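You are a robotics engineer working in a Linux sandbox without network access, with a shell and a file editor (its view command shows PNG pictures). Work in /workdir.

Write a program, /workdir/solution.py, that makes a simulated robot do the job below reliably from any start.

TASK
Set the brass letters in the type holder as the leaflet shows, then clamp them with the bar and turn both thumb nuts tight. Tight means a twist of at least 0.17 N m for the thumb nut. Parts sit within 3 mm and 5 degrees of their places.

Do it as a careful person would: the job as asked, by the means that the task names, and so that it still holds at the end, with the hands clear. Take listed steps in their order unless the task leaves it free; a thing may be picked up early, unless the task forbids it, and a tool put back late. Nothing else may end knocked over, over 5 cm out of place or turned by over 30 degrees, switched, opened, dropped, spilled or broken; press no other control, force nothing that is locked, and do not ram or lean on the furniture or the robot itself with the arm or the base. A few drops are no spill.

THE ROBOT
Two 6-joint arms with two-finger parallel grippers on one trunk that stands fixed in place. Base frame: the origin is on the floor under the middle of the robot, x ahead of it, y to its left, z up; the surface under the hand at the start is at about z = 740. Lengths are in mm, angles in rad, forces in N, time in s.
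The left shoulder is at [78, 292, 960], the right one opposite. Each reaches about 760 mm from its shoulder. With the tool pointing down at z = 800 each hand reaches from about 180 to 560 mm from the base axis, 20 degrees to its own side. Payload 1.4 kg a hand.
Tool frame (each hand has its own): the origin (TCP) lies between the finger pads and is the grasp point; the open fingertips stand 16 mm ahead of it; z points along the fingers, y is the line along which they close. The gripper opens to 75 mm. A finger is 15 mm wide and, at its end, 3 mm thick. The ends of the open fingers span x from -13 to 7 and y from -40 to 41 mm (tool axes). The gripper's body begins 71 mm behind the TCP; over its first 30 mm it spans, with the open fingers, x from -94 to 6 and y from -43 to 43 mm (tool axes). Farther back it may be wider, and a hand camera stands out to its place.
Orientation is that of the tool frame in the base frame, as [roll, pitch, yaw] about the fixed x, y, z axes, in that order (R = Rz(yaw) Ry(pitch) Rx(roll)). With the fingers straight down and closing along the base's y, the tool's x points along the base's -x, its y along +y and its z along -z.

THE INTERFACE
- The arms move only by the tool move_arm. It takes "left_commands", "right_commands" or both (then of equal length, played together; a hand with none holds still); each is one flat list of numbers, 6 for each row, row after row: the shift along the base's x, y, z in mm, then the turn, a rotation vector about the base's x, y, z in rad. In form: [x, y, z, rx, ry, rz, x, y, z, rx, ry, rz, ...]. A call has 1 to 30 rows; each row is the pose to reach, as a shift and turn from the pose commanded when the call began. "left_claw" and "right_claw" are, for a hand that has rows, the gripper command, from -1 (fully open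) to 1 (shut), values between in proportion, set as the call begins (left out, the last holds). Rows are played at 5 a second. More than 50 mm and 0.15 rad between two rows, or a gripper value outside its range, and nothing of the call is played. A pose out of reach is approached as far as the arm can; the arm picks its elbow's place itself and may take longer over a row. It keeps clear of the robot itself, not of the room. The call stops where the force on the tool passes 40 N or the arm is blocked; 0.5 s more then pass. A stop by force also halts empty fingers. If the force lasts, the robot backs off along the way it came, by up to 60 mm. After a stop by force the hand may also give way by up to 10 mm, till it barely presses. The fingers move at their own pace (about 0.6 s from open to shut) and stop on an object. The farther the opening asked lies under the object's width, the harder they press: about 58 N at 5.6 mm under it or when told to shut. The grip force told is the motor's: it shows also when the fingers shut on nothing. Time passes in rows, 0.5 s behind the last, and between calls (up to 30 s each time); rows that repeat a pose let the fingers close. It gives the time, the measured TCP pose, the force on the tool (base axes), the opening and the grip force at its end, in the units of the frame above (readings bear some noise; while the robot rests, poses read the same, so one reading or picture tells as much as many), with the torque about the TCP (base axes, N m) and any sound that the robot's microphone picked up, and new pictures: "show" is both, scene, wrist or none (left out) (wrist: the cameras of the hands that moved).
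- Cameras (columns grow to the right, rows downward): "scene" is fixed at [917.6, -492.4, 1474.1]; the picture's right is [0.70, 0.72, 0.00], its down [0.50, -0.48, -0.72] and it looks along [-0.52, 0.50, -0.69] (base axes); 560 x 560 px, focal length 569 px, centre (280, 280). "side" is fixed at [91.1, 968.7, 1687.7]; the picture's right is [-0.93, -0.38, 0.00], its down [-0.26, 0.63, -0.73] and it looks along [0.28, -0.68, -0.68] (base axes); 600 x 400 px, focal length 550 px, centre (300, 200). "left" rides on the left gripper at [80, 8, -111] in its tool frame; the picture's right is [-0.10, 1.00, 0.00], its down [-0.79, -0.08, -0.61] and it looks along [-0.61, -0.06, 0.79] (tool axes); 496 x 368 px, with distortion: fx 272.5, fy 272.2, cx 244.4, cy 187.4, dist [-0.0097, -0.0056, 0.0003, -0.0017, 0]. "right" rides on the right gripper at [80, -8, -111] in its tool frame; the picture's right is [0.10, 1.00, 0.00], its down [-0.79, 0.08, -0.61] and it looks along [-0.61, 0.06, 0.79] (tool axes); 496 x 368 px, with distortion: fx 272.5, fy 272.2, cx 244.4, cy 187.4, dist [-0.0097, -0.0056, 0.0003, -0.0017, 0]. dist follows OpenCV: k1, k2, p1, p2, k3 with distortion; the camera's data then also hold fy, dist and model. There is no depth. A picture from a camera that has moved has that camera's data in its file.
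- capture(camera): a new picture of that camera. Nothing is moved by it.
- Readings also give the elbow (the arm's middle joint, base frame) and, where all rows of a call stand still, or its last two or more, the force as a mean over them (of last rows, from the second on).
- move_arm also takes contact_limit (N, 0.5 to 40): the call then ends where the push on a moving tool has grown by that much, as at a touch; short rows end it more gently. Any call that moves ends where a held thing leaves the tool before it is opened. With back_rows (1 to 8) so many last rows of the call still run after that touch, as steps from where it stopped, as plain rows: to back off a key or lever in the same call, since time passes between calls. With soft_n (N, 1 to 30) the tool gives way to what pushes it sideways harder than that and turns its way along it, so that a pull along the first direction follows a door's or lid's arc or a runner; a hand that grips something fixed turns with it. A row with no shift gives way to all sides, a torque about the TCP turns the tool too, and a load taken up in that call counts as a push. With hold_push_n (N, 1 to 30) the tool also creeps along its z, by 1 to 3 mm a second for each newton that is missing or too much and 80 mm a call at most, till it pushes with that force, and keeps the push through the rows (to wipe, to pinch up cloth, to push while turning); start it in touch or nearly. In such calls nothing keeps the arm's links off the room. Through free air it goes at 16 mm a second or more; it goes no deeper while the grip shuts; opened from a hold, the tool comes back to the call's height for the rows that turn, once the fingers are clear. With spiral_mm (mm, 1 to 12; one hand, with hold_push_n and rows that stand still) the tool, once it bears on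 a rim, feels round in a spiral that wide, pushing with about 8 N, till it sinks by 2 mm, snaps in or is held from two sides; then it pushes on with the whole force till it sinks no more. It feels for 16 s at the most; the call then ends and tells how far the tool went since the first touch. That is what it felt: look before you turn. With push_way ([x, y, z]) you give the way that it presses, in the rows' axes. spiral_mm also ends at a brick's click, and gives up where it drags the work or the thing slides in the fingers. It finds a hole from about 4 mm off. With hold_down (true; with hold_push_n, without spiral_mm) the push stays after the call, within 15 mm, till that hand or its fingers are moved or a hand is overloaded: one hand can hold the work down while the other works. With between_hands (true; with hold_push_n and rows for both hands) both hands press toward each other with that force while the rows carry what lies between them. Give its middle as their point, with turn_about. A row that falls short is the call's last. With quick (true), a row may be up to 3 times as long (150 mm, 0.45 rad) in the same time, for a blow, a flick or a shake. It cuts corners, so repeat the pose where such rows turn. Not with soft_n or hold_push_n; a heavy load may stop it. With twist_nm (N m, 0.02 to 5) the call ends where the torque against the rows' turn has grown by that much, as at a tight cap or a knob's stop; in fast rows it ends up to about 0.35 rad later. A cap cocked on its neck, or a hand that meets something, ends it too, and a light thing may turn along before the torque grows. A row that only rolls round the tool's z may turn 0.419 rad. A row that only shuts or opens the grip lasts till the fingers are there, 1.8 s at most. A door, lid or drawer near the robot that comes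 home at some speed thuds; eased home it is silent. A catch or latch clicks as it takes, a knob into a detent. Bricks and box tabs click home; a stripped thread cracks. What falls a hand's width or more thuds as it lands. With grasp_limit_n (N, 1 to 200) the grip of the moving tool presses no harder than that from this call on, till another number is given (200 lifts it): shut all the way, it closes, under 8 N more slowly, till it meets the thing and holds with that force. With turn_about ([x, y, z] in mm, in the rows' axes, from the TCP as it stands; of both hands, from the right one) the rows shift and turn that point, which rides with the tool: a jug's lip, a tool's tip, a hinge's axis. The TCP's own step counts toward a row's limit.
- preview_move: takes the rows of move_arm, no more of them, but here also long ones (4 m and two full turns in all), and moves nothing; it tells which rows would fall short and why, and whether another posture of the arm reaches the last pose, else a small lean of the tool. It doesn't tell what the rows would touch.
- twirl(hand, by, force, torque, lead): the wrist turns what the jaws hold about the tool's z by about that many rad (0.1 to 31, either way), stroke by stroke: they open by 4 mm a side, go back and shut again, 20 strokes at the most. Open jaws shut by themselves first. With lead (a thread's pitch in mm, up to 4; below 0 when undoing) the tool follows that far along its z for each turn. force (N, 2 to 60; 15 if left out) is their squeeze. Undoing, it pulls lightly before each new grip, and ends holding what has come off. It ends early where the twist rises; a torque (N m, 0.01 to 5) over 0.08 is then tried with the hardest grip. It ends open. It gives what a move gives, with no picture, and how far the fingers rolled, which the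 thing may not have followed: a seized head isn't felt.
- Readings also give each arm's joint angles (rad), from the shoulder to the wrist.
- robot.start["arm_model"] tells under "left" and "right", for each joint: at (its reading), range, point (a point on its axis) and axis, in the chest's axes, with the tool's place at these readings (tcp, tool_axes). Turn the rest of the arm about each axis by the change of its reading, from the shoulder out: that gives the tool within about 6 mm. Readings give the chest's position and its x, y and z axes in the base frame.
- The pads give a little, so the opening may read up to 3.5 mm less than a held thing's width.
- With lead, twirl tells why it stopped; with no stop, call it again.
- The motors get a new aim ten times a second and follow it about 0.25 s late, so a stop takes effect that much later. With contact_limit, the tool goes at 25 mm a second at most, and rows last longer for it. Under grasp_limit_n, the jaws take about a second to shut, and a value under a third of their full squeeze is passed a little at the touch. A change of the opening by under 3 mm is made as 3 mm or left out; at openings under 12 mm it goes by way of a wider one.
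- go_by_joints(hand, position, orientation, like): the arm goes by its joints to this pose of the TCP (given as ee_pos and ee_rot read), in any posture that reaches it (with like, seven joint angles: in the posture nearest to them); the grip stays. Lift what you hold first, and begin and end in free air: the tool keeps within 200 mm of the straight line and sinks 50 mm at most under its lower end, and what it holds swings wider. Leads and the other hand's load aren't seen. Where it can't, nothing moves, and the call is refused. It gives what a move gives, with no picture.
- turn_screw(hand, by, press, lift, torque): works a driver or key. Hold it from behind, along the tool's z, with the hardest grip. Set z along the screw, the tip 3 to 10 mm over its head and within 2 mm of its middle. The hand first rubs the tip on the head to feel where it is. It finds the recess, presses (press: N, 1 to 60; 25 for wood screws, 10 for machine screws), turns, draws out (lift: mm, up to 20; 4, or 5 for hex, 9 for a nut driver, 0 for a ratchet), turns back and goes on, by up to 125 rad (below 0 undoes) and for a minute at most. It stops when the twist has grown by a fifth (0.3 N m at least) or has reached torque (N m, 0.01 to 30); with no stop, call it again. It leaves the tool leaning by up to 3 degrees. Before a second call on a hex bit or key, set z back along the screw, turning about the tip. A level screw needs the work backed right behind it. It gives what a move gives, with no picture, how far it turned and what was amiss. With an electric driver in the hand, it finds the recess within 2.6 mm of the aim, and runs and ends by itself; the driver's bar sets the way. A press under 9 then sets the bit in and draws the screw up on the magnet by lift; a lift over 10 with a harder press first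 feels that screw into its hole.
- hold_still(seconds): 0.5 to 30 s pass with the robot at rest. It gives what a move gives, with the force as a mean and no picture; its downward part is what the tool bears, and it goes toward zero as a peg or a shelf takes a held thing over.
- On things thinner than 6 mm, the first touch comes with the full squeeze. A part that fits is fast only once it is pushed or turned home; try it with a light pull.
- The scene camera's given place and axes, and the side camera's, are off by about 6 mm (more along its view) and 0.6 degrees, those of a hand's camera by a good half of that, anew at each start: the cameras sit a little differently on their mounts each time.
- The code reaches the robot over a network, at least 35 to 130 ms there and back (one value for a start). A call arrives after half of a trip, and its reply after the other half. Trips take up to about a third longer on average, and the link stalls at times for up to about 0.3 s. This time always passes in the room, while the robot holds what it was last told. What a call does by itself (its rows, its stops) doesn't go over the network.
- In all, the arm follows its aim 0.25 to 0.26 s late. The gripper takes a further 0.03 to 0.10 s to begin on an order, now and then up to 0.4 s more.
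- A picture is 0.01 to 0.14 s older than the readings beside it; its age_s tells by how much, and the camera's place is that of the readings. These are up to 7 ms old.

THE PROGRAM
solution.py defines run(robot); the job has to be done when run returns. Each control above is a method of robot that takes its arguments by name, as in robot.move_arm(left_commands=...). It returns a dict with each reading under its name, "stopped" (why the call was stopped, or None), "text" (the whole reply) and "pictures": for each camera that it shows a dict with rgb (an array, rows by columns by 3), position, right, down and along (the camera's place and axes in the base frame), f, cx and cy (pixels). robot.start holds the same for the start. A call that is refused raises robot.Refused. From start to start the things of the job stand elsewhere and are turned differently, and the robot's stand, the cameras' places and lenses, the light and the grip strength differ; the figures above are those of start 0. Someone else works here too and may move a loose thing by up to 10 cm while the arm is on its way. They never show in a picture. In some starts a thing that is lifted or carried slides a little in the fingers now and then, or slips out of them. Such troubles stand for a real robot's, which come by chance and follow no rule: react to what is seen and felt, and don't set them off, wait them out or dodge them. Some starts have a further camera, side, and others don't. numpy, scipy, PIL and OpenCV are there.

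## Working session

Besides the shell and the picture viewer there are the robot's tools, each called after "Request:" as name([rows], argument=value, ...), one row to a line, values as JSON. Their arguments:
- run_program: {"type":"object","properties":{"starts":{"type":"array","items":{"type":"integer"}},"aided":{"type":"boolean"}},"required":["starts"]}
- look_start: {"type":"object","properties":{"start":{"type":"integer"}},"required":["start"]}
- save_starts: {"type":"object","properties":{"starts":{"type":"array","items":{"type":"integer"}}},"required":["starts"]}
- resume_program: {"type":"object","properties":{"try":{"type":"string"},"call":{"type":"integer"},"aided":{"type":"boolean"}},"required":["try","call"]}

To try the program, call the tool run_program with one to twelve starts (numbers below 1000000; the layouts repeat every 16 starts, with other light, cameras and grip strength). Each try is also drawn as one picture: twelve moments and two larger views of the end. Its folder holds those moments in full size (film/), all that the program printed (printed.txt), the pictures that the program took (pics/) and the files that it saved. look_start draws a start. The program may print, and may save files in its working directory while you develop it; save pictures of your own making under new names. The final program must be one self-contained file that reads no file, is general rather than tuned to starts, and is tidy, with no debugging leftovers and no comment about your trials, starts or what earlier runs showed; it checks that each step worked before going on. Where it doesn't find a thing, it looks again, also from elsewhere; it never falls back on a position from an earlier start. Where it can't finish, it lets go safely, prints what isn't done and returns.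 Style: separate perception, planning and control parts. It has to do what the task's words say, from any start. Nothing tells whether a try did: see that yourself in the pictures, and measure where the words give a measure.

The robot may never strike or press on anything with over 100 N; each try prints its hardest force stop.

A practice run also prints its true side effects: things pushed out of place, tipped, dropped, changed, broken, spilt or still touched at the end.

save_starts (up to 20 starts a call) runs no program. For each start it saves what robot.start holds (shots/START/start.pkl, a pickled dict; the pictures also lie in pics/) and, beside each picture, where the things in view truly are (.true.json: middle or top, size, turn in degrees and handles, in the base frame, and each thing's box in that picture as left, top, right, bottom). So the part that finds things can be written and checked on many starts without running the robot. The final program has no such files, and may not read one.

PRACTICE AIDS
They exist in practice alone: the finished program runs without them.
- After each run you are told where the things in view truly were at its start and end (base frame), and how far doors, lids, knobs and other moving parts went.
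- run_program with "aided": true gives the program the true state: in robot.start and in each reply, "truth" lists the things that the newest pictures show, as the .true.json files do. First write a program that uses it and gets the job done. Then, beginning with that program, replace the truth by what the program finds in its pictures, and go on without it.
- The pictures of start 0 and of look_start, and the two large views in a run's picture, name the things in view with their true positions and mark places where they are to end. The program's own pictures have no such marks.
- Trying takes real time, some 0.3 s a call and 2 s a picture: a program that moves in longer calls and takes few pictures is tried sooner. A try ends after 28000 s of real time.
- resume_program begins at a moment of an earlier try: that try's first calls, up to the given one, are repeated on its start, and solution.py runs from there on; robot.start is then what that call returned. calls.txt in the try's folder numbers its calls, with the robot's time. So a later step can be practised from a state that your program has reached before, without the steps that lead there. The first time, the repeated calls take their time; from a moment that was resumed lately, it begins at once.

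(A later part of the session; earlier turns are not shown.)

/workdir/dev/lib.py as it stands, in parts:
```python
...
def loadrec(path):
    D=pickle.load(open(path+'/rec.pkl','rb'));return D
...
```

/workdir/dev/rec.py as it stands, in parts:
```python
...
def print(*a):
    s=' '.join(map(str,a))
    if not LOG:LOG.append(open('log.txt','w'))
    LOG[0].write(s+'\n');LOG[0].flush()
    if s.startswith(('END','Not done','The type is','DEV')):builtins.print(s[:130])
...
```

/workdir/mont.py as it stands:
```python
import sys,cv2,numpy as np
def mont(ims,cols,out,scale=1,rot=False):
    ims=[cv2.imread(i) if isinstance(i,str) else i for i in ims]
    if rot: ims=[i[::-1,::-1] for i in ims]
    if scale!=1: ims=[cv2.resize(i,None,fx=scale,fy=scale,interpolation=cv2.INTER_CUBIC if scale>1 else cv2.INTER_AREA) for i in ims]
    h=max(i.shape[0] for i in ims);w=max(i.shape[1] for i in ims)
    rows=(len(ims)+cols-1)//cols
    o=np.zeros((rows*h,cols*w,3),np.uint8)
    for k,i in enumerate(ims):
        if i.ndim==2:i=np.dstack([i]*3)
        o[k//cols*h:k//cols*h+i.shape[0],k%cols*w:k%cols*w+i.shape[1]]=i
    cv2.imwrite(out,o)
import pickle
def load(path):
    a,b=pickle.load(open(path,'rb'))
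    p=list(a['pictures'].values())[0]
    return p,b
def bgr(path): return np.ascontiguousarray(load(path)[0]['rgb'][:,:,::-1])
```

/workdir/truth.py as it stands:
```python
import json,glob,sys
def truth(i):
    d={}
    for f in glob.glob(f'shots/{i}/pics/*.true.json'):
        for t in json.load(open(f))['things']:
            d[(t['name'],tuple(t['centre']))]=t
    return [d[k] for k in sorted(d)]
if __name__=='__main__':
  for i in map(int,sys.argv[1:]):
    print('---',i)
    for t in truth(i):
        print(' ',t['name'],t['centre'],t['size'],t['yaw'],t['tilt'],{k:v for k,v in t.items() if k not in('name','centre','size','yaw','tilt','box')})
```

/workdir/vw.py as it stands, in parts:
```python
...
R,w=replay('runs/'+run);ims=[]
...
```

```bash
cd /workdir && cat src/45_world.py
```

```text
# ======================================================================================
# Perception: keeping track of the parts
# ======================================================================================


@dataclass(eq=False)
class Thing:
    """A loose part. While its face has not been read, its kind is a guess from its outline."""

    kind: str
    pose: np.ndarray
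    read: bool = False
    sure: bool = False  # its face was read in a close and clear view
    grain: float = 9.0  # mm a pixel in the view that gave its pose
    seen: int = 0  # the number of the view that last showed it
    looks: int = 0
    done: bool = False
    views: list = field(default_factory=list)
    barred: list = field(default_factory=list)  # hands and grasps that failed on it where it is

    @property
    def middle(self):
        return carry(self.pose, SHAPES[self.kind].middle)

    @property
    def upright(self):
        return self.pose[2, 2] > 0.99

    def solids(self):
        return [box(self.pose, low, high) for low, high in SHAPES[self.kind].boxes]


class World:
    """What the program believes about the table."""

    def __init__(self, start):
        self.chains = {side: Chain(start, side) for side in SIDES}
        mounts = {}
        for side in SIDES:
            turn = Rotation.from_euler("xyz", start[f"{side}_ee_rot"]).as_rotvec()
            mounts[side] = inv(pose(start[f"{side}_ee_pos"], turn)) @ camera_pose(start["pictures"][side])
        self.calibration = Calibration(self.chains, mounts)
        self.things = []
        self.views = 0
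        self.lost = None  # where a part last went missing
        self.doubt = False  # a part that was set may have been upset since

    @property
    def holder(self):
        return self.calibration.fixture(0)

    def pieces(self):
        return [piece for thing in self.things for piece in pieces_of(thing.kind, thing.pose)]

    def walls(self):
        """The tall things that stand still."""
        return robot_solids(self.chains) + (leaflet_solids(self.holder) if self.calibration.known[0] else [])

    def space(self, without=(), holder=True):
        solids = self.walls()
        if self.calibration.known[0] and holder:
            solids.append(box(self.holder, (-HOLDER_HALF[0], -HOLDER_HALF[1], 0), (*HOLDER_HALF, SPINE)))
            solids += [box(self.holder, (-3, y - 3, 0), (3, y + 3, STUD_TOP)) for y in (-STUD_Y, STUD_Y)]
        for index in (1, 2):
            if self.calibration.known[index]:
                solids.append(box(self.calibration.fixture(index), (*np.negative(TRAY_HALF), 0), (*TRAY_HALF, FELT - TABLE)))
        if self.calibration.known[2]:
            solids += [box(self.calibration.fixture(2), (x - 6, -100, 0), (x + 6, -50, 16)) for x in (-60, 60)]
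        return Space(solids + [solid for thing in self.things if thing not in without for solid in thing.solids()])

    def grounds(self, point):
        """The heights of the level tops that a part with its middle over this point may rest on."""
        local = abs(carry(inv(self.holder), point))[:2]
        if (local < HOLDER_HALF).all():
            return [TABLE + FLOOR, TABLE + RAIL] if local[1] < ROWS[0][2] else [TABLE + RAIL]
        for index in (1, 2):
            local = abs(carry(inv(self.calibration.fixture(index)), point))[:2]
            if self.calibration.known[index] and (local < TRAY_HALF).all():
                return [FELT]
        return [TABLE]

    def may_lean(self, point):
        """Whether there is anything round a point for a nut to lean on."""
        ring = point + carry(spin(Z, np.arange(12) * np.pi / 6), 17 * X)
        ring[:, 2] = min(self.grounds(spot)[0] for spot in ring) + 4
        own = [thing for thing in self.things if norm((thing.middle - point)[:2]) < 14]
        return self.space(own).clearance(np.eye(4), np.c_[ring, np.zeros(12)]) < 3

    def on_table(self, points):
        local = (points - self.holder[:3, 3]) @ self.holder[:3, :3]
        behind = (local[..., 0] > 146) & (abs(local[..., 1] + 38) < 215)
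        return (local[..., 0] > -235) & (local[..., 0] < 260) & (abs(local[..., 1]) < 560) & ~behind

    def in_sight(self, view, point):
        """Whether a point lies over the table, with no wall between it and the camera."""
        for place, half in self.walls():
            eye, end = carry(inv(place), np.array([view.eye, point]))
            enter, leave = passage(eye[None], end - eye, -half, half)
            if max(enter[0], 0) < min(leave[0], 1):
                return False
        return bool(self.on_table(point))

    def masks(self, view, point, thing=None):
        """The pixels that other things hide in front of a point, and those that they take up at all."""
        others = [other for other in self.things if other is not thing and other.kind != "lump"
                  and (other.kind == "bar" or unit(other.middle - view.eye) @ unit(point - view.eye) > 0.9)]
        nearer = [other for other in others if other.kind != "bar"
                  and norm((other.middle - view.eye)[:2]) < norm((point - view.eye)[:2])]
        paint = lambda things, grow: view.paint([p for t in things for p in pieces_of(t.kind, t.pose)], grow)
        return view.hidden | paint(nearer, 0), view.hidden | paint(others, 2)

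    def lower(self, view, kind, place, height):
        """Move a part along the line of sight till its lowest corner is at this height."""
        ray = carry(place, SHAPES[kind].middle * (1, 1, 1.6)) - view.eye
        return shifted(place, ray * (height - carry(place, SHAPES[kind].corners)[:, 2].min()) / min(ray[2], -1.0))

    def refine(self, view, kind, place, masks, face=True):
        """Fit a part freely; if it then nearly rests on a level top, make it rest there."""
        fit = fit_part(view, kind, place, FREE, masks, face=face)
        ups = RESTS[:, 2, :3] @ fit.pose[:3, :3].T
        up = ups[np.argmax(ups[:, 2])]
        low = carry(fit.pose, SHAPES[kind].corners)[:, 2].min()
        vague = 1 + 2 * (kind == "nut")  # a disc tells little of its distance and its tilt
        if up[2] < np.cos((7 + 3 * vague) * DEG) and (kind != "nut" or self.may_lean(place[:3, 3])):
            for height in (TABLE, FELT):  # it leans on something, with its lowest corner on the ground
                laid = self.lower(view, kind, fit.pose, height)
                foot = min(carry(laid, SHAPES[kind].corners), key=lambda corner: corner[2])
                if abs(height - low) < 6 * vague ** 1.4 and height in self.grounds(foot):
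                    fit.pose = laid
                    break
            return fit
        centre = pose(SHAPES[kind].middle * (1, 1, 1.6))
        place = nudge(fit.pose @ centre, np.r_[0, 0, 0, np.cross(up, Z)]) @ inv(centre)
        for height in sorted((TABLE, TABLE + FLOOR, FELT, TABLE + RAIL), key=lambda height: abs(height - low)):
            laid = self.lower(view, kind, place, height)
            close = abs(height - low) < 0.03 * vague * norm(laid[:3, 3] - view.eye) + 2
            if close and height in self.grounds(carry(laid, SHAPES[kind].middle)):
                return fit_part(view, kind, laid, LEVEL, masks, (2, 2, 2), face)
        return fit

    def read(self, view, faces, reach, turns, masks, kinds=tuple(WIDTHS), least=0.935):
        """The best fit of a glyph or a nut near any of these poses of a face; None if nothing fits."""
        guesses = [guess for place in faces if face_sight(view, place)[0] > 0.35
                   for guess in read_face(view, place, reach, kinds, turns, masks[0])[:4] if guess[1] > 0.55]
        fits = [self.refine(view, kind, place, masks) for kind, _, place in guesses]

        def holds(fit):  # a clear glyph needs no outline, and a clear outline makes up for a dull glyph
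            if fit.kind == "nut":
                return fit.face > least and not fit.outline < 0.45
            if fit.outline < 0.15:
                return fit.face > min(least + 0.2, 0.99 if fit.kind == "I" else 0.97)
            return fit.face > least - 0.04 * (fit.outline > 0.7 and self.grain(view, fit.pose) < 1.25)

        fits = [fit for fit in fits if holds(fit) and cover(view, fit.kind, fit.pose, masks)[0] > 0.15]
        return max(fits, key=lambda fit: evidence(fit.kind, fit.face), default=None)

    def guess(self, view, thing, masks):
        """The lying block or tilted nut whose outline agrees best with all close views of a thing."""
        ground = self.grounds(thing.middle)[-1]
        laid = lambda kind, rest, yaws, z=ground: [
            (kind, place) for place in resting(kind, spin(Z, np.multiply(yaws, DEG)) @ rest, thing.middle, z)]
        lying = [guess for kind in "ILTV" for rest in RESTS[[1, 3]] for guess in laid(kind, rest, range(0, 360, 15))]
        on_face = [guess for kind in "ILTV" for guess in laid(kind, RESTS[5], range(0, 180, 20))]
        nuts = laid("nut", RESTS[0], [0]) + laid("nut", RESTS[1], range(0, 180, 20))
        if self.may_lean(thing.middle):
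            nuts += [guess for tilt in (22, 38) for guess in laid("nut", spin(X, tilt * DEG), range(0, 360, 30), TABLE)]
        guesses = [(thing.kind, thing.pose)] * (thing.kind != "lump") + match_outlines(view, lying, 14, masks[1])[:7]
        flip = lambda kind, place: nudge(place @ pose(SHAPES[kind].middle), np.pi * np.eye(6)[5]) @ pose(-SHAPES[kind].middle)
        guesses += [(kind, flip(kind, place)) for kind, place in guesses[:4]]
        guesses += match_outlines(view, on_face, 14, masks[1])[:2] + match_outlines(view, nuts, 14, masks[1])[:5]
        thing.views = thing.views[-3:] + [view]
        all_masks, scored = [self.masks(seen, thing.middle, thing) for seen in thing.views], []
        for kind, place in guesses:
            scores = []
            for seen, seen_masks in zip(thing.views, all_masks):
                fit = fit_part(seen, kind, place, LEVEL, seen_masks, (4, 2, 2), face=False)
                scores.append(agreement(seen, fit, seen_masks))
                place = fit.pose
            scored.append((np.mean(scores), kind, place))
        return sorted(scored, key=lambda entry: -entry[0])

    def identify(self, view, thing):
        """Try to tell what an unread thing is."""
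        masks, ground = self.masks(view, thing.middle, thing), self.grounds(thing.middle)[-1]
        under = lambda height: pose(view.on_level(view.project(thing.middle), ground + 0.6 * height) * (1, 1, 0) + ground * Z)
        fit = self.read(view, [under(NUT_HEIGHT)], 14, [0], masks, ("nut",))
        fit = fit or self.read(view, [under(TYPE_HEIGHT)], 18, np.arange(0, 360, 15) * DEG, masks)
        if not fit and norm(thing.middle - view.eye) < 240:
            guesses = self.guess(view, thing, masks)
            ends = [place @ end for _, kind, place in guesses[:4] if kind != "nut" and abs(place[2, 2]) < 0.5
                    for end in (np.eye(4), pose(BODY_HEIGHT * Z, np.pi * X))]
            fit = self.read(view, ends, 8, np.arange(4) * np.pi / 2, masks)
            nuts = [place for _, kind, place in guesses[:3] if kind == "nut"]
            fit = fit or self.read(view, nuts, 6, [0], masks, ("nut",))
            score, thing.kind, thing.pose = guesses[0]
            if not fit and score > max([0.65] + [other + 0.12 for other, kind, _ in guesses if kind != "nut"]):
                fit = self.refine(view, "nut", thing.pose, masks, face=False)  # no block is that round
            if score < 0.5:
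                thing.kind, thing.pose = "lump", resting("lump", RESTS[0], thing.middle, ground)
        if fit:
            self.take(thing, view, fit)

    def take(self, thing, view, fit):
        thing.kind, thing.pose, thing.read, thing.views = fit.kind, fit.pose, True, []
        thing.grain, thing.seen = self.grain(view, fit.pose), self.views
        thing.sure |= thing.grain < 1.1 and fit.face > 0.96

    @staticmethod
    def grain(view, place):
        return norm(place[:3, 3] - view.eye) / view.focal[0] / max(face_sight(view, place)[0], 0.3) ** 0.5

    def follow(self, view, thing):
        """Check a known thing against a view. Tells whether it is still there."""
        masks = self.masks(view, thing.middle, thing)
        inside, _, showing = cover(view, thing.kind, thing.pose, masks)
        if showing < 0.8:
            return True
        if inside < 0.08:
            return False
        if thing.done:
            return True
        if not thing.read:
            self.identify(view, thing)
            thing.seen = self.views
            return True
        grain, cosine = self.grain(view, thing.pose), face_sight(view, thing.pose)[0]
        if cosine > 0.4 and grain < 1.3:
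            block = thing.kind in WIDTHS
            kinds = tuple(WIDTHS) if block and not thing.sure and grain < 1.1 * thing.grain else (thing.kind,)
            fit = self.read(view, [thing.pose], 6, [0], masks, kinds, 0.68 if block and thing.sure else 0.935)
            better = grain < max(1.3 * thing.grain, 0.8)
            if fit and fit.face > 0.85 and (better or norm(fit.pose[:3, 3] - thing.pose[:3, 3]) > 5):
                self.take(thing, view, fit)
            if fit or block:
                return bool(fit) or showing < 0.97 or cosine < 0.6
        if (thing.kind == "nut" or not thing.upright) and norm(thing.middle - view.eye) < 220:
            fit = self.refine(view, thing.kind, thing.pose, masks, face=False)
            if fit.outline > 0.55:
                thing.pose, thing.seen = fit.pose, self.views
            return not fit.outline < 0.25
        return True

    def discover(self, view):
        """Add the brass in a view that no known thing explains."""
        tried = []
        rims = view.paint([carry(self.calibration.fixture(index), rim) for index in (1, 2) for rim in TRAY_RIMS], 2)
        for _ in range(20):
            known = view.paint(self.pieces() + tried, 4)
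            loose = ((view.brass > 0.6) & ~view.glare & (known == 0) & (view.hidden == 0)).astype(np.uint8)
            loose = cv2.morphologyEx(cv2.morphologyEx(loose, cv2.MORPH_OPEN, np.ones((2, 2))), cv2.MORPH_CLOSE, np.ones((5, 5)))
            depth = cv2.distanceTransform(np.pad(loose, 1), cv2.DIST_L2, 3)[1:-1, 1:-1]
            count, labels, stats, centres = cv2.connectedComponentsWithStats(loose)
            blobs = []
            for label in range(1, count):
                own = depth * (labels == label)
                core = np.argwhere(own > 0.7 * own.max())[:, ::-1]
                pixel = core[np.argmin(norm(core - centres[label]))]
                point = view.on_level(pixel, TABLE + 18)
                scale = norm(point - view.eye) / view.focal[0]
                if (own.max() * scale > 4.5 and 130 < stats[label, 4] * scale ** 2 < 5000 and scale < 1.35
                        and rims[labels == label].mean() < 0.85  # bright wood is nearly as yellow as brass
                        and unit(view.eye - point)[2] > 0.55 and self.in_sight(view, point)):
                    blobs.append((scale, point))
            blobs = [blob for blob in blobs if all(norm((blob[1] - thing.middle)[:2]) > 14 for thing in self.things)]
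            if not blobs:
                return
            point = min(blobs, key=lambda blob: blob[0])[1]
            thing = Thing("lump", resting("lump", RESTS[0], point, self.grounds(point)[-1]), seen=self.views)
            tried += pieces_of(thing.kind, thing.pose)
            self.things.append(thing)
            self.identify(view, thing)
            self.merge(thing)
            if thing in self.things:
                tried.pop()

    def find_bar(self, views):
        """Search views for a bright strip with the bar's outline."""
        steel = lambda rgb: np.minimum(rgb.min(-1), 170) / 170 * ~is_blue(rgb)
        on_tray = lambda points: (abs(carry(inv(self.calibration.fixture(2)), points)[..., :2]) < TRAY_HALF).all(-1)
        masks = [view.hidden for view in views]
        for near, height in ((on_tray, FELT + 8), (self.on_table, FELT), (self.on_table, TABLE + RAIL + 12)):
            tried = []
            for _ in range(3):
                fresh = lambda points: near(points) & np.all([depth_in(points, solid) > 0 for solid in tried], 0)
                found, _ = find_patch(views, steel, np.array(BAR_HALF), height + BAR_HEIGHT, 3.0, fresh, range(0, 180, 3))
                place = pose((*found[:2], height), found[2] * Z)
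                tried.append(box(place, (-25, -160, -50), (25, 160, 50)))
                place = fit_edges(views, masks, BAR_SIDES, place, [9, 0, 6, 0.03, 0.003, 0.06], (12, 8, 5))[0]
                fit = fit_bar(views, masks, place, [3, 0, 3, 0.01, 0.001, 0.02], 2, 40)
                if fit.outline > 0.66 and not fit.face < 0.2:
                    self.things = [thing for thing in self.things if thing.kind != "bar"] + [Thing("bar", fit.pose, True)]
                    return self.things[-1]
        return None

    def follow_bar(self, view, bar):
        """Check the bar against a view. Tells whether it is still there."""
        mask = view.hidden | view.paint([piece for thing in self.things if thing is not bar and thing.middle[2] > bar.middle[2]
                                         for piece in pieces_of(thing.kind, thing.pose)], 1)
        if view.shows(view.project(carry(bar.pose, BAR_SIDES.points)), mask).mean() < 0.35:
            return True
        return not fit_bar([view], [mask], bar.pose, [2, 0, 2, 0.005, 0.001, 0.02], 7, 0).outline < 0.4

    def holes(self, bar):
        """Where the bar's holes are in the holder, the right one first."""
        holes = carry(inv(self.holder) @ bar.pose, STUDS)
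        return holes[np.argsort(holes[:, 1])]

    def locate_bar(self, bar, pairs):
        """Place the bar by its holes, from views of each of its ends. Tells whether both were found."""
        holes = [find_bar_end(views, bar.pose, hole) if views else None for views, hole in zip(pairs, STUDS)]
        if any(hole is None for hole in holes) or abs(norm(holes[1] - holes[0]) - 2 * STUD_Y) > 5:
            return False
        for hole in holes:
            by_stud = norm((carry(self.holder, STUDS) - hole)[:, :2]).min() < 20
            levels = TABLE + np.array([BAR_SEAT, STUD_TOP] if by_stud else [0, FELT - TABLE, RAIL, FLOOR + TYPE_HEIGHT])
            level = levels[np.argmin(abs(levels - hole[2]))]
            hole[2] = level if abs(level - hole[2]) < 5 else hole[2]
        bar.pose = bar_between(*holes)
        return True

    def nut_height(self, view, end):
        """The height of the underside of a nut on a stud; None if the view shows no nut there."""
        masks, spread = (view.hidden, view.hidden), np.diag([0.5, 0.5, 5, 0, 0, 0])
        fits = [fit_part(view, "nut", self.holder @ pose(STUDS[end] + height * Z), spread, masks, (5, 3, 2, 2), False)
                for height in np.arange(CLAMPED - 2, STUD_TOP + 2, 3)]
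        fit = max(fits, key=lambda fit: agreement(view, fit, masks))
        return fit.pose[2, 3] - TABLE if agreement(view, fit, masks) > 0.5 else None

    def find_held(self, view, thing):
        """Where a held part sits between the fingers; None if it does not show.

        The picture tells little along the line of sight, so the grasp is trusted unless the part has clearly slid.
        """
        axes, masks = np.kron(np.eye(2), view.tool[:3, :3]), (view.hidden, view.hidden)
        snug = axes * [0.8, 0.3, 0.8, 0.006, 0.015, 0.006]
        slid = np.c_[axes * [1.5, 0.3, 1.5, 0.006, 0.08, 0.006], axes[:, [0, 2]] @ axes[2, [0, 2]] * 4]
        if thing.kind == "bar":
            fit = fit_bar([view], [view.hidden], thing.pose, [0.3, 0, 1, 0.03, 0.003, 0.006], 0, 20)
            return fit if fit.outline > 0.5 else None
        if not thing.read:
            return None
        if thing.kind == "nut":  # in the hand's shadow its bore hardly shows
            fits = [fit_part(view, "nut", thing.pose, snug, masks, (5, 3, 2, 2), False)]
            fits += [fit_part(view, "nut", shifted(thing.pose, -drop * Z), slid, masks, (5, 3, 2, 2), False) for drop in (0, 5)]
            fit = max(fits, key=lambda fit: agreement(view, fit, masks) + 0.15 * (fit is fits[0]))
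            return fit if fit.outline > 0.25 and cover(view, "nut", fit.pose, masks)[0] > 0.6 else None
        shows = lambda fit: fit.face > 0.88 or (fit.outline > 0.4 and not fit.face < 0.7)
        fit = fit_part(view, thing.kind, thing.pose, snug, masks, (5, 3, 2, 2))
        if shows(fit) and norm(gap(fit.pose, thing.pose)[:3]) < 2.5:
            return fit
        starts = [thing.pose]
        if face_sight(view, thing.pose)[0] > 0.35:
            starts.append(read_face(view, thing.pose, 9, (thing.kind,), [0], view.hidden)[0][2])
        fits = [fit_part(view, thing.kind, start, slid, masks, (8, 5, 3, 2, 2)) for start in starts]
        fit = max(fits, key=lambda fit: np.nan_to_num(fit.face) + 0.1 * np.nan_to_num(fit.outline))
        return fit if shows(fit) else None

    def pinpoint(self, view, thing):
        """A thing's pose as it stands to the camera of this view, trusting the picture more than the heights."""
        if thing.kind == "bar":
            fit = fit_bar([view], [view.hidden], thing.pose, [2, 0, 0, 0, 0, 0.007], 4, 6)
            return fit.pose if fit.outline > 0.6 else thing.pose
        masks = self.masks(view, thing.middle, thing)
        fit = fit_part(view, thing.kind, thing.pose, np.diag([4, 4, 1.5, 0.01, 0.01, 0.08]), masks, (3, 2, 2),
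                       thing.read and thing.kind != "nut")
        return fit.pose if fit.face > 0.8 or fit.outline > 0.5 else thing.pose

    def on_holder(self, thing):
        """Whether a part reaches over the holder, or stands hard by its slots."""
        points = abs(carry(inv(self.holder) @ thing.pose, SHAPES[thing.kind].points))
        return bool((points[:, :2] < np.add(HOLDER_HALF, (4, 0))).all(1).any())

    def stands(self, view, kind, place):
        """Whether a view shows this letter within the tolerance of this pose."""
        if face_sight(view, place)[0] < 0.35:
            return False
        _, likeness, found = read_face(view, place, 6, (kind,), [0], view.hidden)[0]
        fit = fit_part(view, kind, found, LEVEL, (view.hidden, 1 + view.hidden), (2, 2, 2))
        error = gap(fit.pose, place)
        return fit.face > 0.85 and norm(error[:3]) < 2.8 and norm(error[3:]) < 5 * DEG

    def crowded(self, place, kind):
        """Whether a part at this pose would meet another."""
        points = carry(place, SHAPES[kind].points)
        return any(depth_in(points, solid).min() < 4 for thing in self.things for solid in thing.solids())

    def settled(self, thing):
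        """The pose to which a part falls that was let go on an edge."""
        turn = shifted(thing.pose, -thing.pose[:3, 3])
        if thing.kind == "nut":
            return resting("nut", RESTS[0], thing.middle, self.grounds(thing.middle)[0])
        ups = RESTS[:, 2, :3] @ turn[:3, :3].T
        axis = np.cross(ups[np.argmax(ups[:, 2])], Z)
        fallen = thing.middle + 17 * np.cross(axis, Z)
        return resting(thing.kind, spin(unit(axis), np.arcsin(norm(axis))) @ turn, fallen, self.grounds(fallen)[0])

    def merge(self, thing):
        """Of things that take up the same place, keep one that is set, or else this one."""
        clashes = lambda a, b: b.kind != "bar" and norm(a.middle - b.middle) < (23 if "lump" in (a.kind, b.kind) else 13)
        if any(other.done and clashes(thing, other) for other in self.things):
            self.things.remove(thing)
        else:
            reach = lambda other: 22 if other.kind == "lump" and thing.read else 11
            self.things = [other for other in self.things if other is thing or other.done or other.kind == "bar"
                           or norm((other.middle - thing.middle)[:2]) > reach(other)]

    def observe(self, view):
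        """Bring the things up to date with a view."""
        self.views += 1
        for thing in sorted(self.things, key=lambda thing: (not thing.read, norm(thing.middle - view.eye))):
            near = norm(thing.middle - view.eye) < 370 and unit(view.eye - thing.middle)[2] > 0.35
            if thing not in self.things or not near or thing.kind == "bar" and (thing.done or self.on_holder(thing)):
                continue
            if view.shows(view.project(thing.middle)) and self.in_sight(view, thing.middle):
                there = self.follow_bar(view, thing) if thing.kind == "bar" else self.follow(view, thing)
                if thing.done:
                    self.doubt |= not there
                elif not there:
                    self.things.remove(thing)
                    self.lost = thing.middle if thing.read else self.lost
                elif thing.seen == self.views:
                    self.merge(thing)
        self.discover(view)
```

```bash
cd /workdir && cat dev/rec.py e4.py e5.py n3.py sm.sh lg.sh tl.sh; cat vw.py
```

```text
# ---- dev only
import pickle,time,traceback
np.set_printoptions(precision=1,suppress=True,linewidth=190)
REC=[];TAG=[''];W=[];STATES={};VERBOSE=[False]
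import builtins
LOG=[]
def print(*a):
    s=' '.join(map(str,a))
    if not LOG:LOG.append(open('log.txt','w'))
    LOG[0].write(s+'\n');LOG[0].flush()
    if s.startswith(('END','Not done','The type is','DEV')):builtins.print(s[:130])
class Proxy:
    def __init__(s,robot,n=0):s.r=robot;s.start=robot.start;s.Refused=robot.Refused;s.n=n;s.clock=robot.start.get('clock',0)
    def __getattr__(s,name):
        def call(**k):
            s.n+=1
            try:r=getattr(s.r,name)(**k)
            except s.Refused as e:print('     REFUSED',name,e);raise
            s.clock=r.get('clock',s.clock)
            if name=='preview_move' and 'every row is in reach' not in r['text']:print('     preview:',r['text'][:60],'...',r['text'][r['text'].find('('):][:90])
            if any(x in r.get('text','') for x in ('sound','heard','crack','thud')):print('     SOUND',[l for l in r['text'].split('\n') if any(x in l for x in ('sound','heard','crack','thud'))])
            if r.get('stopped'):print('     STOPPED',r['stopped'])
            return r
        return call
_pic=Hand.picture
def _picture(self):
    p=_pic(self);REC.append(dict(side=self.side,pic={k:v for k,v in p.items() if k!='rgb'},png=cv2.imencode('.png',p['rgb'])[1],q=self.q.copy(),lash=self.lash.copy(),opening=self.opening,tag=TAG[0],t=self.reply['clock'],
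      held=self.held and (self.held.kind,self.hold.copy()),things=[(t.kind,t.pose.copy(),t.read,t.done,t.grain) for t in W[0].world.things] if W else []));return p
Hand.picture=_picture
_loc=Calibration.locate
def _locate(self,view,*a,**k):
    n=_loc(self,view,*a,**k);REC[-1].update(camera=view.camera,tool=view.tool,n=n,x=self.x.copy());return n
Calibration.locate=_locate
_init=Scout.__init__
def _i(self,robot):
    _init(self,robot);W[:]=[self]
Scout.__init__=_i
def clock():return W[0].robot.clock
GOAL=[None]
def where(hand):
    A=W[0].world.holder[:3,:3];g=gap(hand.tool@hand.hold,GOAL[0]);return '%s %s F%s'%(g[:3]@A,g[3:]@A/DEG,np.array(hand.reply[hand.side+'_force']))
def _trace(cls,name):
    f=getattr(cls,name)
    def g(self,*a,**k):
        r=f(self,*a,**k)
        if GOAL[0] is not None and self.held:print('       %-7s'%name,where(self))
        return r
    setattr(cls,name,g)
_trace(Hand,'go');_trace(Hand,'press')
_look=Scout.look
def _l(self,hand,*a,**k):
    h0=hand.hold;t0=hand.tool;v=_look(self,hand,*a,**k)
    if VERBOSE[0]:
        s='     look #%d %s t%.0f n%d jump %s'%(len(REC)-1,hand.side[0],clock(),v.support,gap(hand.tool,t0)[:3])
        if hand.held:s+=' held '+('%s f%.2f o%.2f'%(gap(hand.hold,h0)*[1,1,1,57,57,57],v.held.face,v.held.outline) if v.held else 'UNSEEN')
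        print(s)
    return v
Scout.look=_l
def name(t):return '%s%s(%d,%d,%d%s)'%(t.kind,'!' if t.sure else '' if t.read else '?',*t.middle.round(),'' if t.upright else ' t%.0f'%(np.arccos(np.clip(t.pose[2,2],-1,1))/DEG))
def things():return ' '.join(name(t) for t in W[0].world.things if not t.done)
def _log(cls,fn,text,goal=None):
    f=getattr(cls,fn)
    def g(self,*a,**k):
        print('  %s %s  [t%.0f c%d]'%(fn.replace('take_hold','pick'),text(self,*a,**k),clock(),self.robot.n))
        if goal:GOAL[0]=goal(self,*a,**k)
        try:return f(self,*a,**k)
        finally:
            if goal:GOAL[0]=None
    setattr(cls,fn,g)
_log(Worker,'take_hold',lambda s,m,*a:'%s %s w%.0f cost %.1f %s'%(name(m.thing),m.side,m.width,m.cost,'last' if m.last else ''))
_log(Worker,'put',lambda s,h,t:'%s tilt %.0f'%(t[:3,3],np.arccos(np.clip(t[2,2],-1,1))/DEG))
_log(Worker,'seat',lambda s,h,g,l:h.held.kind,lambda s,h,g,l:g)
_log(Scout,'inspect',lambda s,t:name(t))
for fn in ('recover','proofread','search'):_log(Job,fn,lambda s:things() if fn=='search' else '')
_log(Job,'make_room',lambda s,t:name(t))
_st=World.stands
def _stands(self,view,kind,place):
    r=_st(self,view,kind,place);_,l,f=read_face(view,place,6,(kind,),[0],view.hidden)[0];fit=fit_part(view,kind,f,LEVEL,(view.hidden,1+view.hidden),(2,2,2))
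    g=gap(fit.pose,place);print('     stands',kind,r,'%.2f'%fit.face,(g[:3]@self.holder[:3,:3])[:2],'%.1f'%(g[5]/DEG));return r
World.stands=_stands
def pack(w):
    T=list(w.world.things);tp=lambda t:{k:v for k,v in t.__dict__.items() if k!='views'}
    return pickle.dumps(dict(cal={k:v for k,v in w.calibration.__dict__.items() if k!='chains'},things=[tp(t) for t in T],
      job={k:v for k,v in w.__dict__.items() if k not in('robot','world','calibration','hands','rows','nuts')},nuts=[T.index(n) if n in T else None for n in w.nuts],rows=[[T.index(b) for b in r if b in T] for r in w.rows],
      hands={s:{k:v for k,v in h.__dict__.items() if k not in('robot','chain','calibration','reply','held')} for s,h in w.hands.items()}))
def restore(robot,path,call):
    D=pickle.load(open('/workdir/runs/'+path+'/rec.pkl','rb'));S=pickle.loads(D['states'][call])
    p=Proxy(robot,call);p.start=D['start'];w=Job(p);w.calibration.__dict__.update(S['cal'])
    w.world.things=[Thing(**t) for t in S['things']];w.__dict__.update({k:v for k,v in S['job'].items() if k!='places'});w.surveyed=True;w.rows=[[w.world.things[i] for i in r] for r in S['rows']]
    w.nuts=[None if i is None else w.world.things[i] for i in S.get('nuts',[None,None])]
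    for s,h in w.hands.items():h.__dict__.update(S['hands'][s])
    return w
_adv=Job.advance
def _advance(self):
    STATES[self.robot.n]=pack(self);TAG[0]='work';VERBOSE[0]=self.surveyed
    if len(STATES)==2:print('survey done t%.0f'%clock(),self.calibration.x[60:]);print(things())
    return _adv(self)
Job.advance=_advance
def dump(w):
    cal={k:v for k,v in w.calibration.__dict__.items() if k!='chains'};STATES[w.robot.n]=pack(w)
    pickle.dump(dict(start=dict(w.robot.start),rec=REC,cal=cal,states=STATES),open('rec.pkl','wb'))
    print('END t%.0f call %d mishaps %d rows'%(clock(),w.robot.n,w.mishaps),[''.join(b.kind for b in r) for r in w.rows],things())
def state(hand,ref=None,tag=''):
    H=W[0].world.holder;r=hand.reply;s=hand.side;p=inv(H)@hand.tool@(hand.hold if hand.held else np.eye(4))
    lag=gap(hand.aim,hand.chain.tool(hand.q+hand.SAG))
    print('    %-8s t%.0f p%s yaw %.1f F%s M%s lag%s %s op%.1f g%.0f %s'%(tag,clock(),p[:3,3],heading(p[:3,0])/DEG,np.array(r[s+'_force']),r[s+'_ft_torque'],lag[:3],lag[3:]/DEG,hand.opening,r[s+'_grip_force'],r.get('sound') or ''))

_log(Worker,'lay_bar',lambda s,h,g:'',lambda s,h,g:g)
_log(Worker,'lower_bar_end',lambda s,m,e:e)
_log(Worker,'start_nut',lambda s,h,k,g:'%s %.0f'%(k.side,k.angle/DEG))
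_log(Job,'seek_bar',lambda s:'')
_w=where
def where(hand):
    if hand.held.kind!='bar':return _w(hand)
    h=W[0].world.holes(Thing('bar',hand.tool@hand.hold))-STUDS;return '%s %s F%s'%(h[0],h[1],np.array(hand.reply[hand.side+'_force']))
def _after(cls,fn,text):
    f=getattr(cls,fn)
    def g(self,*a,**k):
        r=f(self,*a,**k);print('     %s %s'%(fn,text(self,r,*a)));return r
    setattr(cls,fn,g)
_after(World,'locate_bar',lambda s,r,b,v:'%s %s %s'%(r,(s.holes(b)-STUDS).ravel(),b.middle))
_fbe=find_bar_end
def find_bar_end(v,p,h):
    r=_fbe(v,p,h);print('     bar end #%d'%(len(REC)-1),r,'%.2f %.2f %.2f'%DBG[-1]);return r
_after(Groping,'sank',lambda s,r,a,b:'%s %s'%(r,b))
_after(World,'nut_height',lambda s,r,*a:r and '%.1f'%r)
_after(Worker,'pull_tight',lambda s,r,h,k,z:'%.2f read %s tilt %.0f angle %.0f'%(r,' '.join('%.2f'%x for x in TW[-14:]),np.arccos(-k.pinch[2,2])/DEG,k.angle/DEG))
TW=[];_tw=Hand.twist
def _twist(s):TW.append(_tw(s));return TW[-1]
Hand.twist=_twist
_after(Worker,'turn',lambda s,r,h,k,z:'  h%.1f M%.2f lag %.1f F%s g%.0f %s t%.0f'%(z,_tw(h),gap(h.aim,h.chain.tool(h.q))[5]/DEG,np.array(h.reply[h.side+'_force']),h.reply[h.side+'_grip_force'],'SOUND '+h.reply['text'][:300] if 'sound' in h.reply['text'] or 'hear' in h.reply['text'] else '',clock()))
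LIMIT=[3500]
class Limit(BaseException):pass
_adv2=Job.advance
def _advance2(self):
    if clock()>LIMIT[0] or self.mishaps>14:raise Limit('dev limit')
    try:return _adv2(self)
    except (Interrupted,self.robot.Refused):raise
    except Exception:print('BUG',traceback.format_exc()[-900:]);raise
Job.advance=_advance2
def go(w):
    try:w.run()
    except Limit:print('DEV LIMIT')
    finally:dump(w)
def run(robot):go(Job(Proxy(robot)))
def run(robot):
    LIMIT[0]=2400;go(restore(robot,'024_start3',503))
from dev.lib import *
def load(run,call=None):
    D=loadrec('runs/'+run);call=call or max(D['states']);S=pickle.loads(D['states'][call]);w=World(D['start']);w.calibration.__dict__.update(S['cal'])
    w.things=[Thing(**t) for t in S['things']];return w,D
if __name__=='__main__':
  for run in ('024_start2','024_start0'):
    w,D=load(run)
    for t in w.things:
        if t.kind=='nut' and not t.done and not t.upright:
            print(run,t.middle,t.pose[:3,2],'tray',carry(inv(w.calibration.fixture(2)),t.middle))
            G=grasps_of('nut')[0]
            for least in (0,-2,-4,-50):
                c=grasp_costs(w,t,[t.pose],least,8.0)[0];k=np.argwhere(np.isfinite(c))
                print(' least',least,len(k),'min %.2f'%c.min(),'pitches',sorted(set((k[:,1]%19*10-90).tolist())),'yaws',sorted(set((k[:,1]//19*15).tolist())))
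#!/bin/bash
# sm.sh RUNPREFIX: one summary per start
for d in runs/$1_start*; do echo "== $d $(grep -c '^  pick' $d/log.txt) picks, $(grep -c '^  inspect' $d/log.txt) inspects, $(grep -c '^  search' $d/log.txt) searches, $(grep -c 'lower_bar' $d/log.txt) lowers, $(grep -c 'sank' $d/log.txt) touches, $(grep -c 'make_room' $d/log.txt) make_room; $(grep '^END' $d/log.txt | cut -c1-32)"; grep -h "^Trying\|^BUG\|SOUND\|STOPPED\|REFUSED\|Not done\|DEV" $d/log.txt | cut -c1-110 | sort | uniq -c | sort -rn | head -8; done
#!/bin/bash
# compact log: lg.sh run_dir
grep -v "^       " runs/$1/log.txt | awk '!/look #/' | sed -E 's/^  (recover|search) .*\[/  \1 [/; s/ cost [0-9.]+//; s/  \[t([0-9]+) c([0-9]+)\]/ @\1/; s/^ +//' | cut -c1-110 | awk '/^stands/&&/True/{next}{printf "%s%s", $0, (/^pick/||/^Trying/||/^recover/||/^inspect/)?"; ":"\n"}'
#!/bin/bash
# tl.sh RUN [lines]: log from the bar on, without repeats
awk '/pick bar|seek_bar/{f=1} f' runs/$1/log.txt | grep -v "^     turn" | cut -c1-150 | head -${2:-90}
exec(open('dev/lib.py').read())
# vw.py run n[,n..] [cols] [scale] : pictures with known things drawn
run=sys.argv[1];ns=list(map(int,sys.argv[2].split(',')));cols=int(sys.argv[3]) if len(sys.argv)>3 else 3;S=float(sys.argv[4]) if len(sys.argv)>4 else 1
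R,w=replay('runs/'+run);ims=[]
for n in ns:
    r=R[n];v=recview(w,r);raw=cv2.imdecode(r['png'],1)[:,:,::-1];im=np.ascontiguousarray(cv2.resize(raw,None,fx=2,fy=2,interpolation=cv2.INTER_CUBIC))
    for t in w.things:
        if t.kind!='bar':dots(im,v.project(carry(t.pose,SHAPES[t.kind].points[::2])),2,(0,255,0) if t.read else (0,0,255))
    if r['held']:dots(im,v.project(carry(v.tool@r['held'][1],SHAPES[r['held'][0]].points[::2])),2,(255,255,0))
    im=im[130:690,200:800] if S>=1 else im
    im=cv2.resize(np.ascontiguousarray(im),None,fx=S*.78,fy=S*.78,interpolation=cv2.INTER_AREA);cv2.putText(im,'#%d %s n%d'%(n,r['side'][0],r['n']),(2,14),0,.5,(0,255,0));ims.append(im)
while len(ims)%cols:ims.append(0*ims[0])
cv2.imwrite('/tmp/a.png',np.vstack([np.hstack(ims[i:i+cols]) for i in range(0,len(ims),cols)]))
```

```bash
cd /workdir && grep -n "start_nut\|STOPPED\|Trying\|recover" runs/026_start5/log.txt | cut -c1-170 | head -50
```

```text
164:Trying again: the left hand did not get hold of the I.
165:  recover L?(415,41,750 t96) F!(481,116,763) I!(416,293,756 t11) P!(351,182,763) R!(351,117,763) bar(447,-474,759) nut!(399,-331,753) nut(328,-416,753)  [t782 c460]
280:  start_nut right 180  [t1116 c661]
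308:  start_nut right 140  [t1385 c770]
360:Trying again: the nut does not go onto its stud.
361:  recover F!(481,117,763) P!(351,182,763)  [t1588 c856]
364:     STOPPED stopped in row 6 (right hand): the held thing left the tool; the commanded pose is now the measured one
365:Trying again: the right arm stopped: stopped in row 6 (right hand): the held thing left the tool; the commanded pose is now the measured one.
366:  recover F!(481,117,763) P!(351,182,763)  [t1598 c862]
394:     STOPPED stopped in row 4 (right hand): the force on the tool passed its limit at 40 N (the readings are from after the stop); the commanded pose is now the measu
395:Trying again: the right arm stopped: stopped in row 4 (right hand): the force on the tool passed its limit at 40 N (the readings are from after the stop); the command
396:  recover F!(481,117,763) P!(351,182,763) E!(437,-113,763) L!(421,-171,755) A(441,-212,771) E(407,-142,755) lump?(398,-49,753) R!(397,-124,755) L!(433,-97,755)  [t169
443:     STOPPED stopped in row 19 (right hand): the held thing left the tool; the commanded pose is now the measured one
444:Trying again: the right arm stopped: stopped in row 19 (right hand): the held thing left the tool; the commanded pose is now the measured one.
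445:  recover F!(481,117,763) P!(351,182,763) L!(393,-287,755) T!(426,-302,763) A!(444,-312,763) I!(382,-281,755) R!(447,-265,755) O(466,-276,755) V!(408,-238,755) lump?(
469:     STOPPED stopped in row 7 (right hand): the held thing left the tool; the commanded pose is now the measured one
470:Trying again: the right arm stopped: stopped in row 7 (right hand): the held thing left the tool; the commanded pose is now the measured one.
471:  recover F!(481,117,763) P!(351,182,763) R!(407,-214,755) L!(340,-189,755) V!(378,-201,755) lump?(499,-263,753) E(342,-238,755) O!(442,-228,762) R!(420,-223,755) L!(
482:     STOPPED stopped in row 7 (right hand): the held thing left the tool; the commanded pose is now the measured one
483:Trying again: the right arm stopped: stopped in row 7 (right hand): the held thing left the tool; the commanded pose is now the measured one.
484:  recover F!(481,117,763) P!(351,182,763) R!(406,-221,755) O!(442,-228,762) R!(420,-223,755) L!(372,-248,755) A(430,-272,755) lump?(284,-207,753) L!(335,-197,755) E!(
497:     STOPPED stopped in row 13 (right hand): the held thing left the tool; the commanded pose is now the measured one
498:Trying again: the right arm stopped: stopped in row 13 (right hand): the held thing left the tool; the commanded pose is now the measured one.
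499:  recover F!(481,117,763) P!(351,182,763) L!(283,-191,755) E!(343,-249,755) R!(327,-249,755) A!(333,-174,755) T!(316,-175,755) A!(265,-151,755) R!(303,-134,755) O!(32
```

```bash
cd /workdir && sed -n 262,400p runs/026_start5/log.txt | cut -c1-150
```

```text
     locate_bar True [ 0.3  2.9 37.   0.2  2.9 37. ] [ 478.6 -105.2  781. ]
  lower_bar_end 0  [t1040 c618]
  pick bar(479,-105,781) right w21 cost 0.3 last  [t1040 c618]
     look #127 r t1045 n93 jump [-0.1  0.5 -0.7]
     sank False [3.1 0.8 1.8]
     sank False [0.3 0.9 2.5]
     sank False [ 1.1 -0.5  2.6]
     sank False [-0.5  0.8  2.6]
     sank True [-1.7 -1.1 -5.6]
     look #128 r t1087 n129 jump [ 0.2 -0.2 -0.6]
     look #129 r t1091 n121 jump [0.3 0.  0.5]
     look #130 r t1096 n114 jump [-0.   0.2 -0.3]
     look #131 r t1101 n96 jump [ 0.4 -0.6  1. ]
     bar end #131 [ 477.4 -220.2  757.1] 1.13 0.57 0.78
     bar end #131 [478.4   5.  758.2] 1.14 0.63 0.84
     locate_bar True [-0.6  0.4 19.  -0.2  0.4 19. ] [ 477.9 -107.7  763. ]
  pick nut(328,-416,753) right w24 cost 1.3 last  [t1101 c652]
     look #132 r t1108 n73 jump [-0.   1.  -0.2]
  start_nut right 180  [t1116 c661]
     look #133 r t1120 n123 jump [-0.6  0.6 -0.9] held [ 0.   0.  -0.2 -0.  -0.  -0. ] fnan o0.60
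     look #134 r t1124 n93 jump [ 0.1 -0.2  0.4] held [-0.1  0.  -0.3 -0.  -0.1 -0. ] fnan o0.59
     sank False [ 1.   0.5 -1.4]
     sank True [-1.3 -0.3 -4.6]
     turn   h33.0 M0.04 lag -0.7 F[0.  1.5 1.4] g23  t1143
     look #135 r t1156 n136 jump [-0.5 -0.1 -1.2]
     nut_height 32.2
     turn   h32.2 M0.01 lag -0.6 F[ 0.5 -0.7  1.8] g16  t1170
     turn   h31.7 M0.04 lag -0.9 F[-1.4  1.1  0.4] g16  t1186
     turn   h31.2 M0.01 lag -0.7 F[-0.3 -1.1  0.5] g17  t1203
     turn   h30.7 M0.03 lag -0.7 F[-1.9  0.4  0.4] g16  t1219
     turn   h30.2 M0.03 lag -0.7 F[0.5 0.  0.7] g16  t1236
     turn   h29.7 M0.04 lag -0.7 F[ 0.  -0.4  0.7] g16  t1252
     turn   h29.2 M0.03 lag -0.8 F[ 0.7 -0.7  0.3] g16  t1269
     look #136 r t1273 n122 jump [ 0.8 -0.8  0.9]
     nut_height 28.2
     look #137 r t1282 n126 jump [-0.2 -0.7 -1.1]
     nut_height 28.9
     turn   h28.9 M0.07 lag -0.7 F[ 0.3  0.7 -0.8] g16  t1297
     turn   h28.4 M0.01 lag -0.6 F[-0.2  0.   0.6] g16  t1313
     turn   h27.9 M0.04 lag -0.7 F[0.  0.7 1.6] g16  t1330
     turn   h27.4 M0.07 lag -0.8 F[-0.2 -0.6  1.6] g16  t1346
     pull_tight 0.28 read -0.03 -0.01 -0.02 0.08 0.07 0.08 0.15 0.19 0.22 0.26 tilt 0 angle 180
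     look #138 r t1373 n63 jump [0.3 1.2 0.4]
     nut_height 25.9
  pick nut!(399,-330,753) right w24 cost 1.6 last  [t1373 c762]
     look #139 r t1378 n72 jump [-0.4  0.2  0.3]
  start_nut right 140  [t1385 c770]
     look #140 r t1391 n169 jump [ 0.6 -0.7  0.6] held [ 0.1 -0.  -0.2 -0.  -0.2  0. ] fnan o0.77
     look #141 r t1396 n101 jump [-0.5  1.1 -0.3] held [-0.2 -0.  -0.2  0.  -0.1 -0. ] fnan o0.45
     sank False [-0.  -0.5 -4.8]
     sank False [-0.9  0.8 -4.8]
     sank False [ 0.6 -1.2 -4.9]
     sank False [-0.7  0.5 -4.9]
     sank False [-0.4 -0.7 -5.3]
     sank False [-0.9  0.2 -5.1]
     sank False [-0.1 -0.5 -5.1]
     sank False [-0.8  0.3 -5.2]
     sank False [-0.  -0.9 -5.1]
     sank False [-0.9  0.5 -4.8]
     sank False [ 0.7 -1.2 -4.9]
     sank False [-0.9  0.7 -5. ]
     sank False [-0.6 -0.2 -5.2]
     sank False [-0.2 -0.6 -5.3]
     sank False [-0.7  0.2 -5.2]
     sank False [-0.1 -1.  -5.2]
     sank False [-0.3 -0.4 -5.2]
     sank False [-0.6  0.1 -5.3]
     sank False [-0.  -0.5 -5.2]
     sank False [-0.9  0.4 -5.3]
     sank False [-0.4 -0.4 -5.4]
     sank False [-0.7  0.1 -5.3]
     sank False [-0.2 -0.6 -5.4]
     sank False [-0.7  0.2 -5.4]
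     look #142 r t1496 n83 jump [ 0.3 -0.1 -0.3] held [-0.1 -0.  -0.3 -0.  -0.2  0. ] fnan o0.69
     sank False [ 0.7 -1.1 -4.9]
     sank False [-0.2  0.5 -4.9]
     sank False [-0.4 -0.4 -5.2]
     sank False [ 0.6 -0.4 -5.2]
     sank False [ 0.3 -0.8 -5. ]
     sank False [-0.1  0.4 -4.9]
     sank False [ 0.7 -1.1 -5. ]
     sank False [-0.2  0.4 -4.7]
     sank False [ 0.2 -1.  -5.3]
     sank False [-0.2  0.1 -5.1]
     sank False [ 0.3 -0.8 -5.1]
     sank False [-0.  -0.3 -5.1]
     sank False [ 0.  -0.8 -5.3]
     sank False [-0.3 -0.  -5.2]
     sank False [ 0.4 -0.6 -5.2]
     sank False [-0.2  0.  -5. ]
     sank False [ 0.  -0.8 -5.1]
     sank False [-0.2  0.1 -4.8]
     sank False [ 0.2 -0.4 -5.2]
     sank False [-0.2  0.1 -5. ]
     sank False [-0.2 -0.3 -5.2]
     sank False [ 0.3 -0.6 -4.9]
     sank False [-0.1  0.2 -4.9]
     sank False [ 0.4 -0.6 -4.9]
Trying again: the nut does not go onto its stud.
  recover F!(481,117,763) P!(351,182,763)  [t1588 c856]
     look #143 r t1592 n0 jump [-0.5 -0.4  0.1] held [ 0.2 -0.1  0.1  0.  -0.1 -0. ] fnan o0.55
  put [ 335. -200.  740.] tilt 0  [t1592 c859]
     STOPPED stopped in row 6 (right hand): the held thing left the tool; the commanded pose is now the measured one
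Trying again: the right arm stopped: stopped in row 6 (right hand): the held thing left the tool; the commanded pose is now the measured one.
  recover F!(481,117,763) P!(351,182,763)  [t1598 c862]
     look #144 r t1605 n0 jump [-0.  0.  0.]
  inspect R(394,-117,755)  [t1605 c866]
     look #145 r t1609 n0 jump [-0.  0.  0.]
  inspect T?(381,-33,750 t96)  [t1609 c869]
     look #146 r t1619 n0 jump [0. 0. 0.]
  inspect lump?(404,-77,753)  [t1619 c873]
     look #147 r t1624 n0 jump [0. 0. 0.]
  inspect T?(401,-88,750 t96)  [t1624 c876]
     look #148 r t1630 n0 jump [ 0.  0. -0.]
  inspect lump?(400,-87,753)  [t1630 c879]
     look #149 r t1636 n0 jump [ 0. -0.  0.]
  inspect I?(420,-55,750 t96)  [t1636 c882]
     look #150 r t1647 n0 jump [0. 0. 0.]
  inspect lump?(417,-130,753)  [t1647 c886]
     look #151 r t1652 n0 jump [ 0. -0.  0.]
  inspect lump?(388,-144,753)  [t1652 c889]
     look #152 r t1656 n0 jump [0. 0. 0.]
  inspect lump?(366,-47,753)  [t1656 c892]
     look #153 r t1659 n0 jump [0. 0. 0.]
  inspect lump?(381,-49,753)  [t1659 c895]
     look #154 r t1669 n0 jump [ 0. -0.  0.]
  inspect lump?(389,-62,753)  [t1669 c899]
     look #155 r t1674 n0 jump [0. 0. 0.]
  inspect V?(409,-130,755 t180)  [t1674 c902]
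     look #156 r t1679 n0 jump [0. 0. 0.]
  pick lump?(398,-49,753) right w38 cost 1.5 last  [t1679 c905]
     look #157 r t1690 n0 jump [0. 0. 0.]
     STOPPED stopped in row 4 (right hand): the force on the tool passed its limit at 40 N (the readings are from after the stop); the commanded pose 
Trying again: the right arm stopped: stopped in row 4 (right hand): the force on the tool passed its limit at 40 N (the readings are from after the st
  recover F!(481,117,763) P!(351,182,763) E!(437,-113,763) L!(421,-171,755) A(441,-212,771) E(407,-142,755) lump?(398,-49,753) R!(397,-124,755) L!(433
     look #158 r t1698 n0 jump [-0. -0. -0.]
  pick lump?(383,-53,753) right w38 cost 1.5 last  [t1698 c914]
     look #159 r t1708 n0 jump [-0.  0.  0.]
  put [ 335. -220.  740.] tilt 0  [t1719 c925]
```

```bash
cd /workdir && cat dev/lib.py | head -40; python - <<'E'
from dev.lib import *
D=loadrec('runs/026_start5');R=D['rec']
for n in (133,134,140,141,142,143,144):
    r=R[n];print(n,r['t'],r['tool'][:3,3].round(1),r['n'],r['opening'])
E
python vw.py 026_start5 141,142,143 3
```

```text
import glob,pickle,sys,time
import numpy as np
np.set_printoptions(precision=2,suppress=True,linewidth=190)
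for f in sorted(glob.glob('/workdir/src/[1-8]*.py')): exec(compile(open(f).read(),f,'exec'))
sys.path.insert(0,'/workdir')
from mont import mont
def reading(r,side): return pose(r[side+'_ee_pos'],Rotation.from_euler('xyz',r[side+'_ee_rot']).as_rotvec())
def canvas(v,S=2): return cv2.resize(np.clip(v.rgb[:,:,::-1],0,255).astype(np.uint8),None,fx=S,fy=S,interpolation=cv2.INTER_CUBIC)
def dots(im,px,S=2,col=(0,255,0)):
    for p in np.round((px+.5)*S-.5).astype(int):
        if 0<=p[0]<im.shape[1] and 0<=p[1]<im.shape[0]: im[p[1],p[0]]=col
    return im
def edgeof(im,mask,S=2,col=(255,0,255)):
    m=cv2.resize(mask.astype(np.uint8),None,fx=S,fy=S,interpolation=cv2.INTER_NEAREST);im[cv2.dilate(m,None)!=m]=col;return im
def loadrec(path):
    D=pickle.load(open(path+'/rec.pkl','rb'));return D
def mkview(r):
    return View(dict(r['pic'],rgb=cv2.imdecode(r['png'],1)),r['side'],r['opening'])
from truth import truth
GOOD=['runs/015_start0','runs/015_start15','runs/015_start5','runs/015_start2','runs/015_start11','runs/014_start13']
def dataset(path):
    """views with their located cameras, truth (my frame), world"""
    D=loadrec(path);w=World(D['start']);w.calibration.__dict__.update({k:v for k,v in D['cal'].items() if k!='chains'});cal=w.calibration
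    V=[]
    # relocate with the final calibration
    saved=cal.records;x=cal.x.copy();cov=cal.cov.copy();cal.solve=lambda:None
    for r in D['rec']:
        cal.records={s:[0]*20 for s in SIDES}
        v=mkview(r);v.support=cal.locate(v,r['q'],r['lash']);v.tag=r['tag'];v.raw=cv2.imdecode(r['png'],1);V.append(v)
    T=truth(int(path.split('start')[1])%16);H=[t for t in T if 'holder' in t['name']][0]
    M=w.holder@pose((-H['centre'][0],-H['centre'][1],-740));out=[]
    for t in T:
        if 'letter' in t['name']:
            out.append(dict(letter=t['name'].split()[1].upper(),centre=carry(M,t['centre']),tilt=t['tilt'],yaw=(t['yaw']+90)*DEG+heading(M[:3,0]),foot=t['foot_top_z'][0]))
    return w,V,out
def quickset(path):
    D=loadrec(path);S=pickle.load(open(path+'/ds.pkl','rb'));w=World(D['start']);w.calibration.__dict__.update({k:v for k,v in D['cal'].items() if k!='chains'});V=[]
    for r,(c,t,n,tag) in zip(D['rec'],S['views']):
        v=mkview(r);w.calibration.foresee(v,r['q'],r['lash']);v.camera,v.tool,v.support,v.tag=c,t,n,tag;V.append(v)
    return w,V,S['T']
133 1119.7 [ 476.8 -220.9  841.6] 123 23.4
134 1124.2 [ 478.4 -222.2  803.9] 93 23.4
140 1391.1 [480.7  -3.  841.9] 169 23.4
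141 1395.5 [478.5  -0.8 801.3] 101 23.4
142 1495.5 [479.9  -1.7 790.7] 83 23.0
143 1591.9 [472.1  -5.1 793.7] 0 23.2
144 1605.1 [ 405.4 -145.4  827. ] 0 33.0
```

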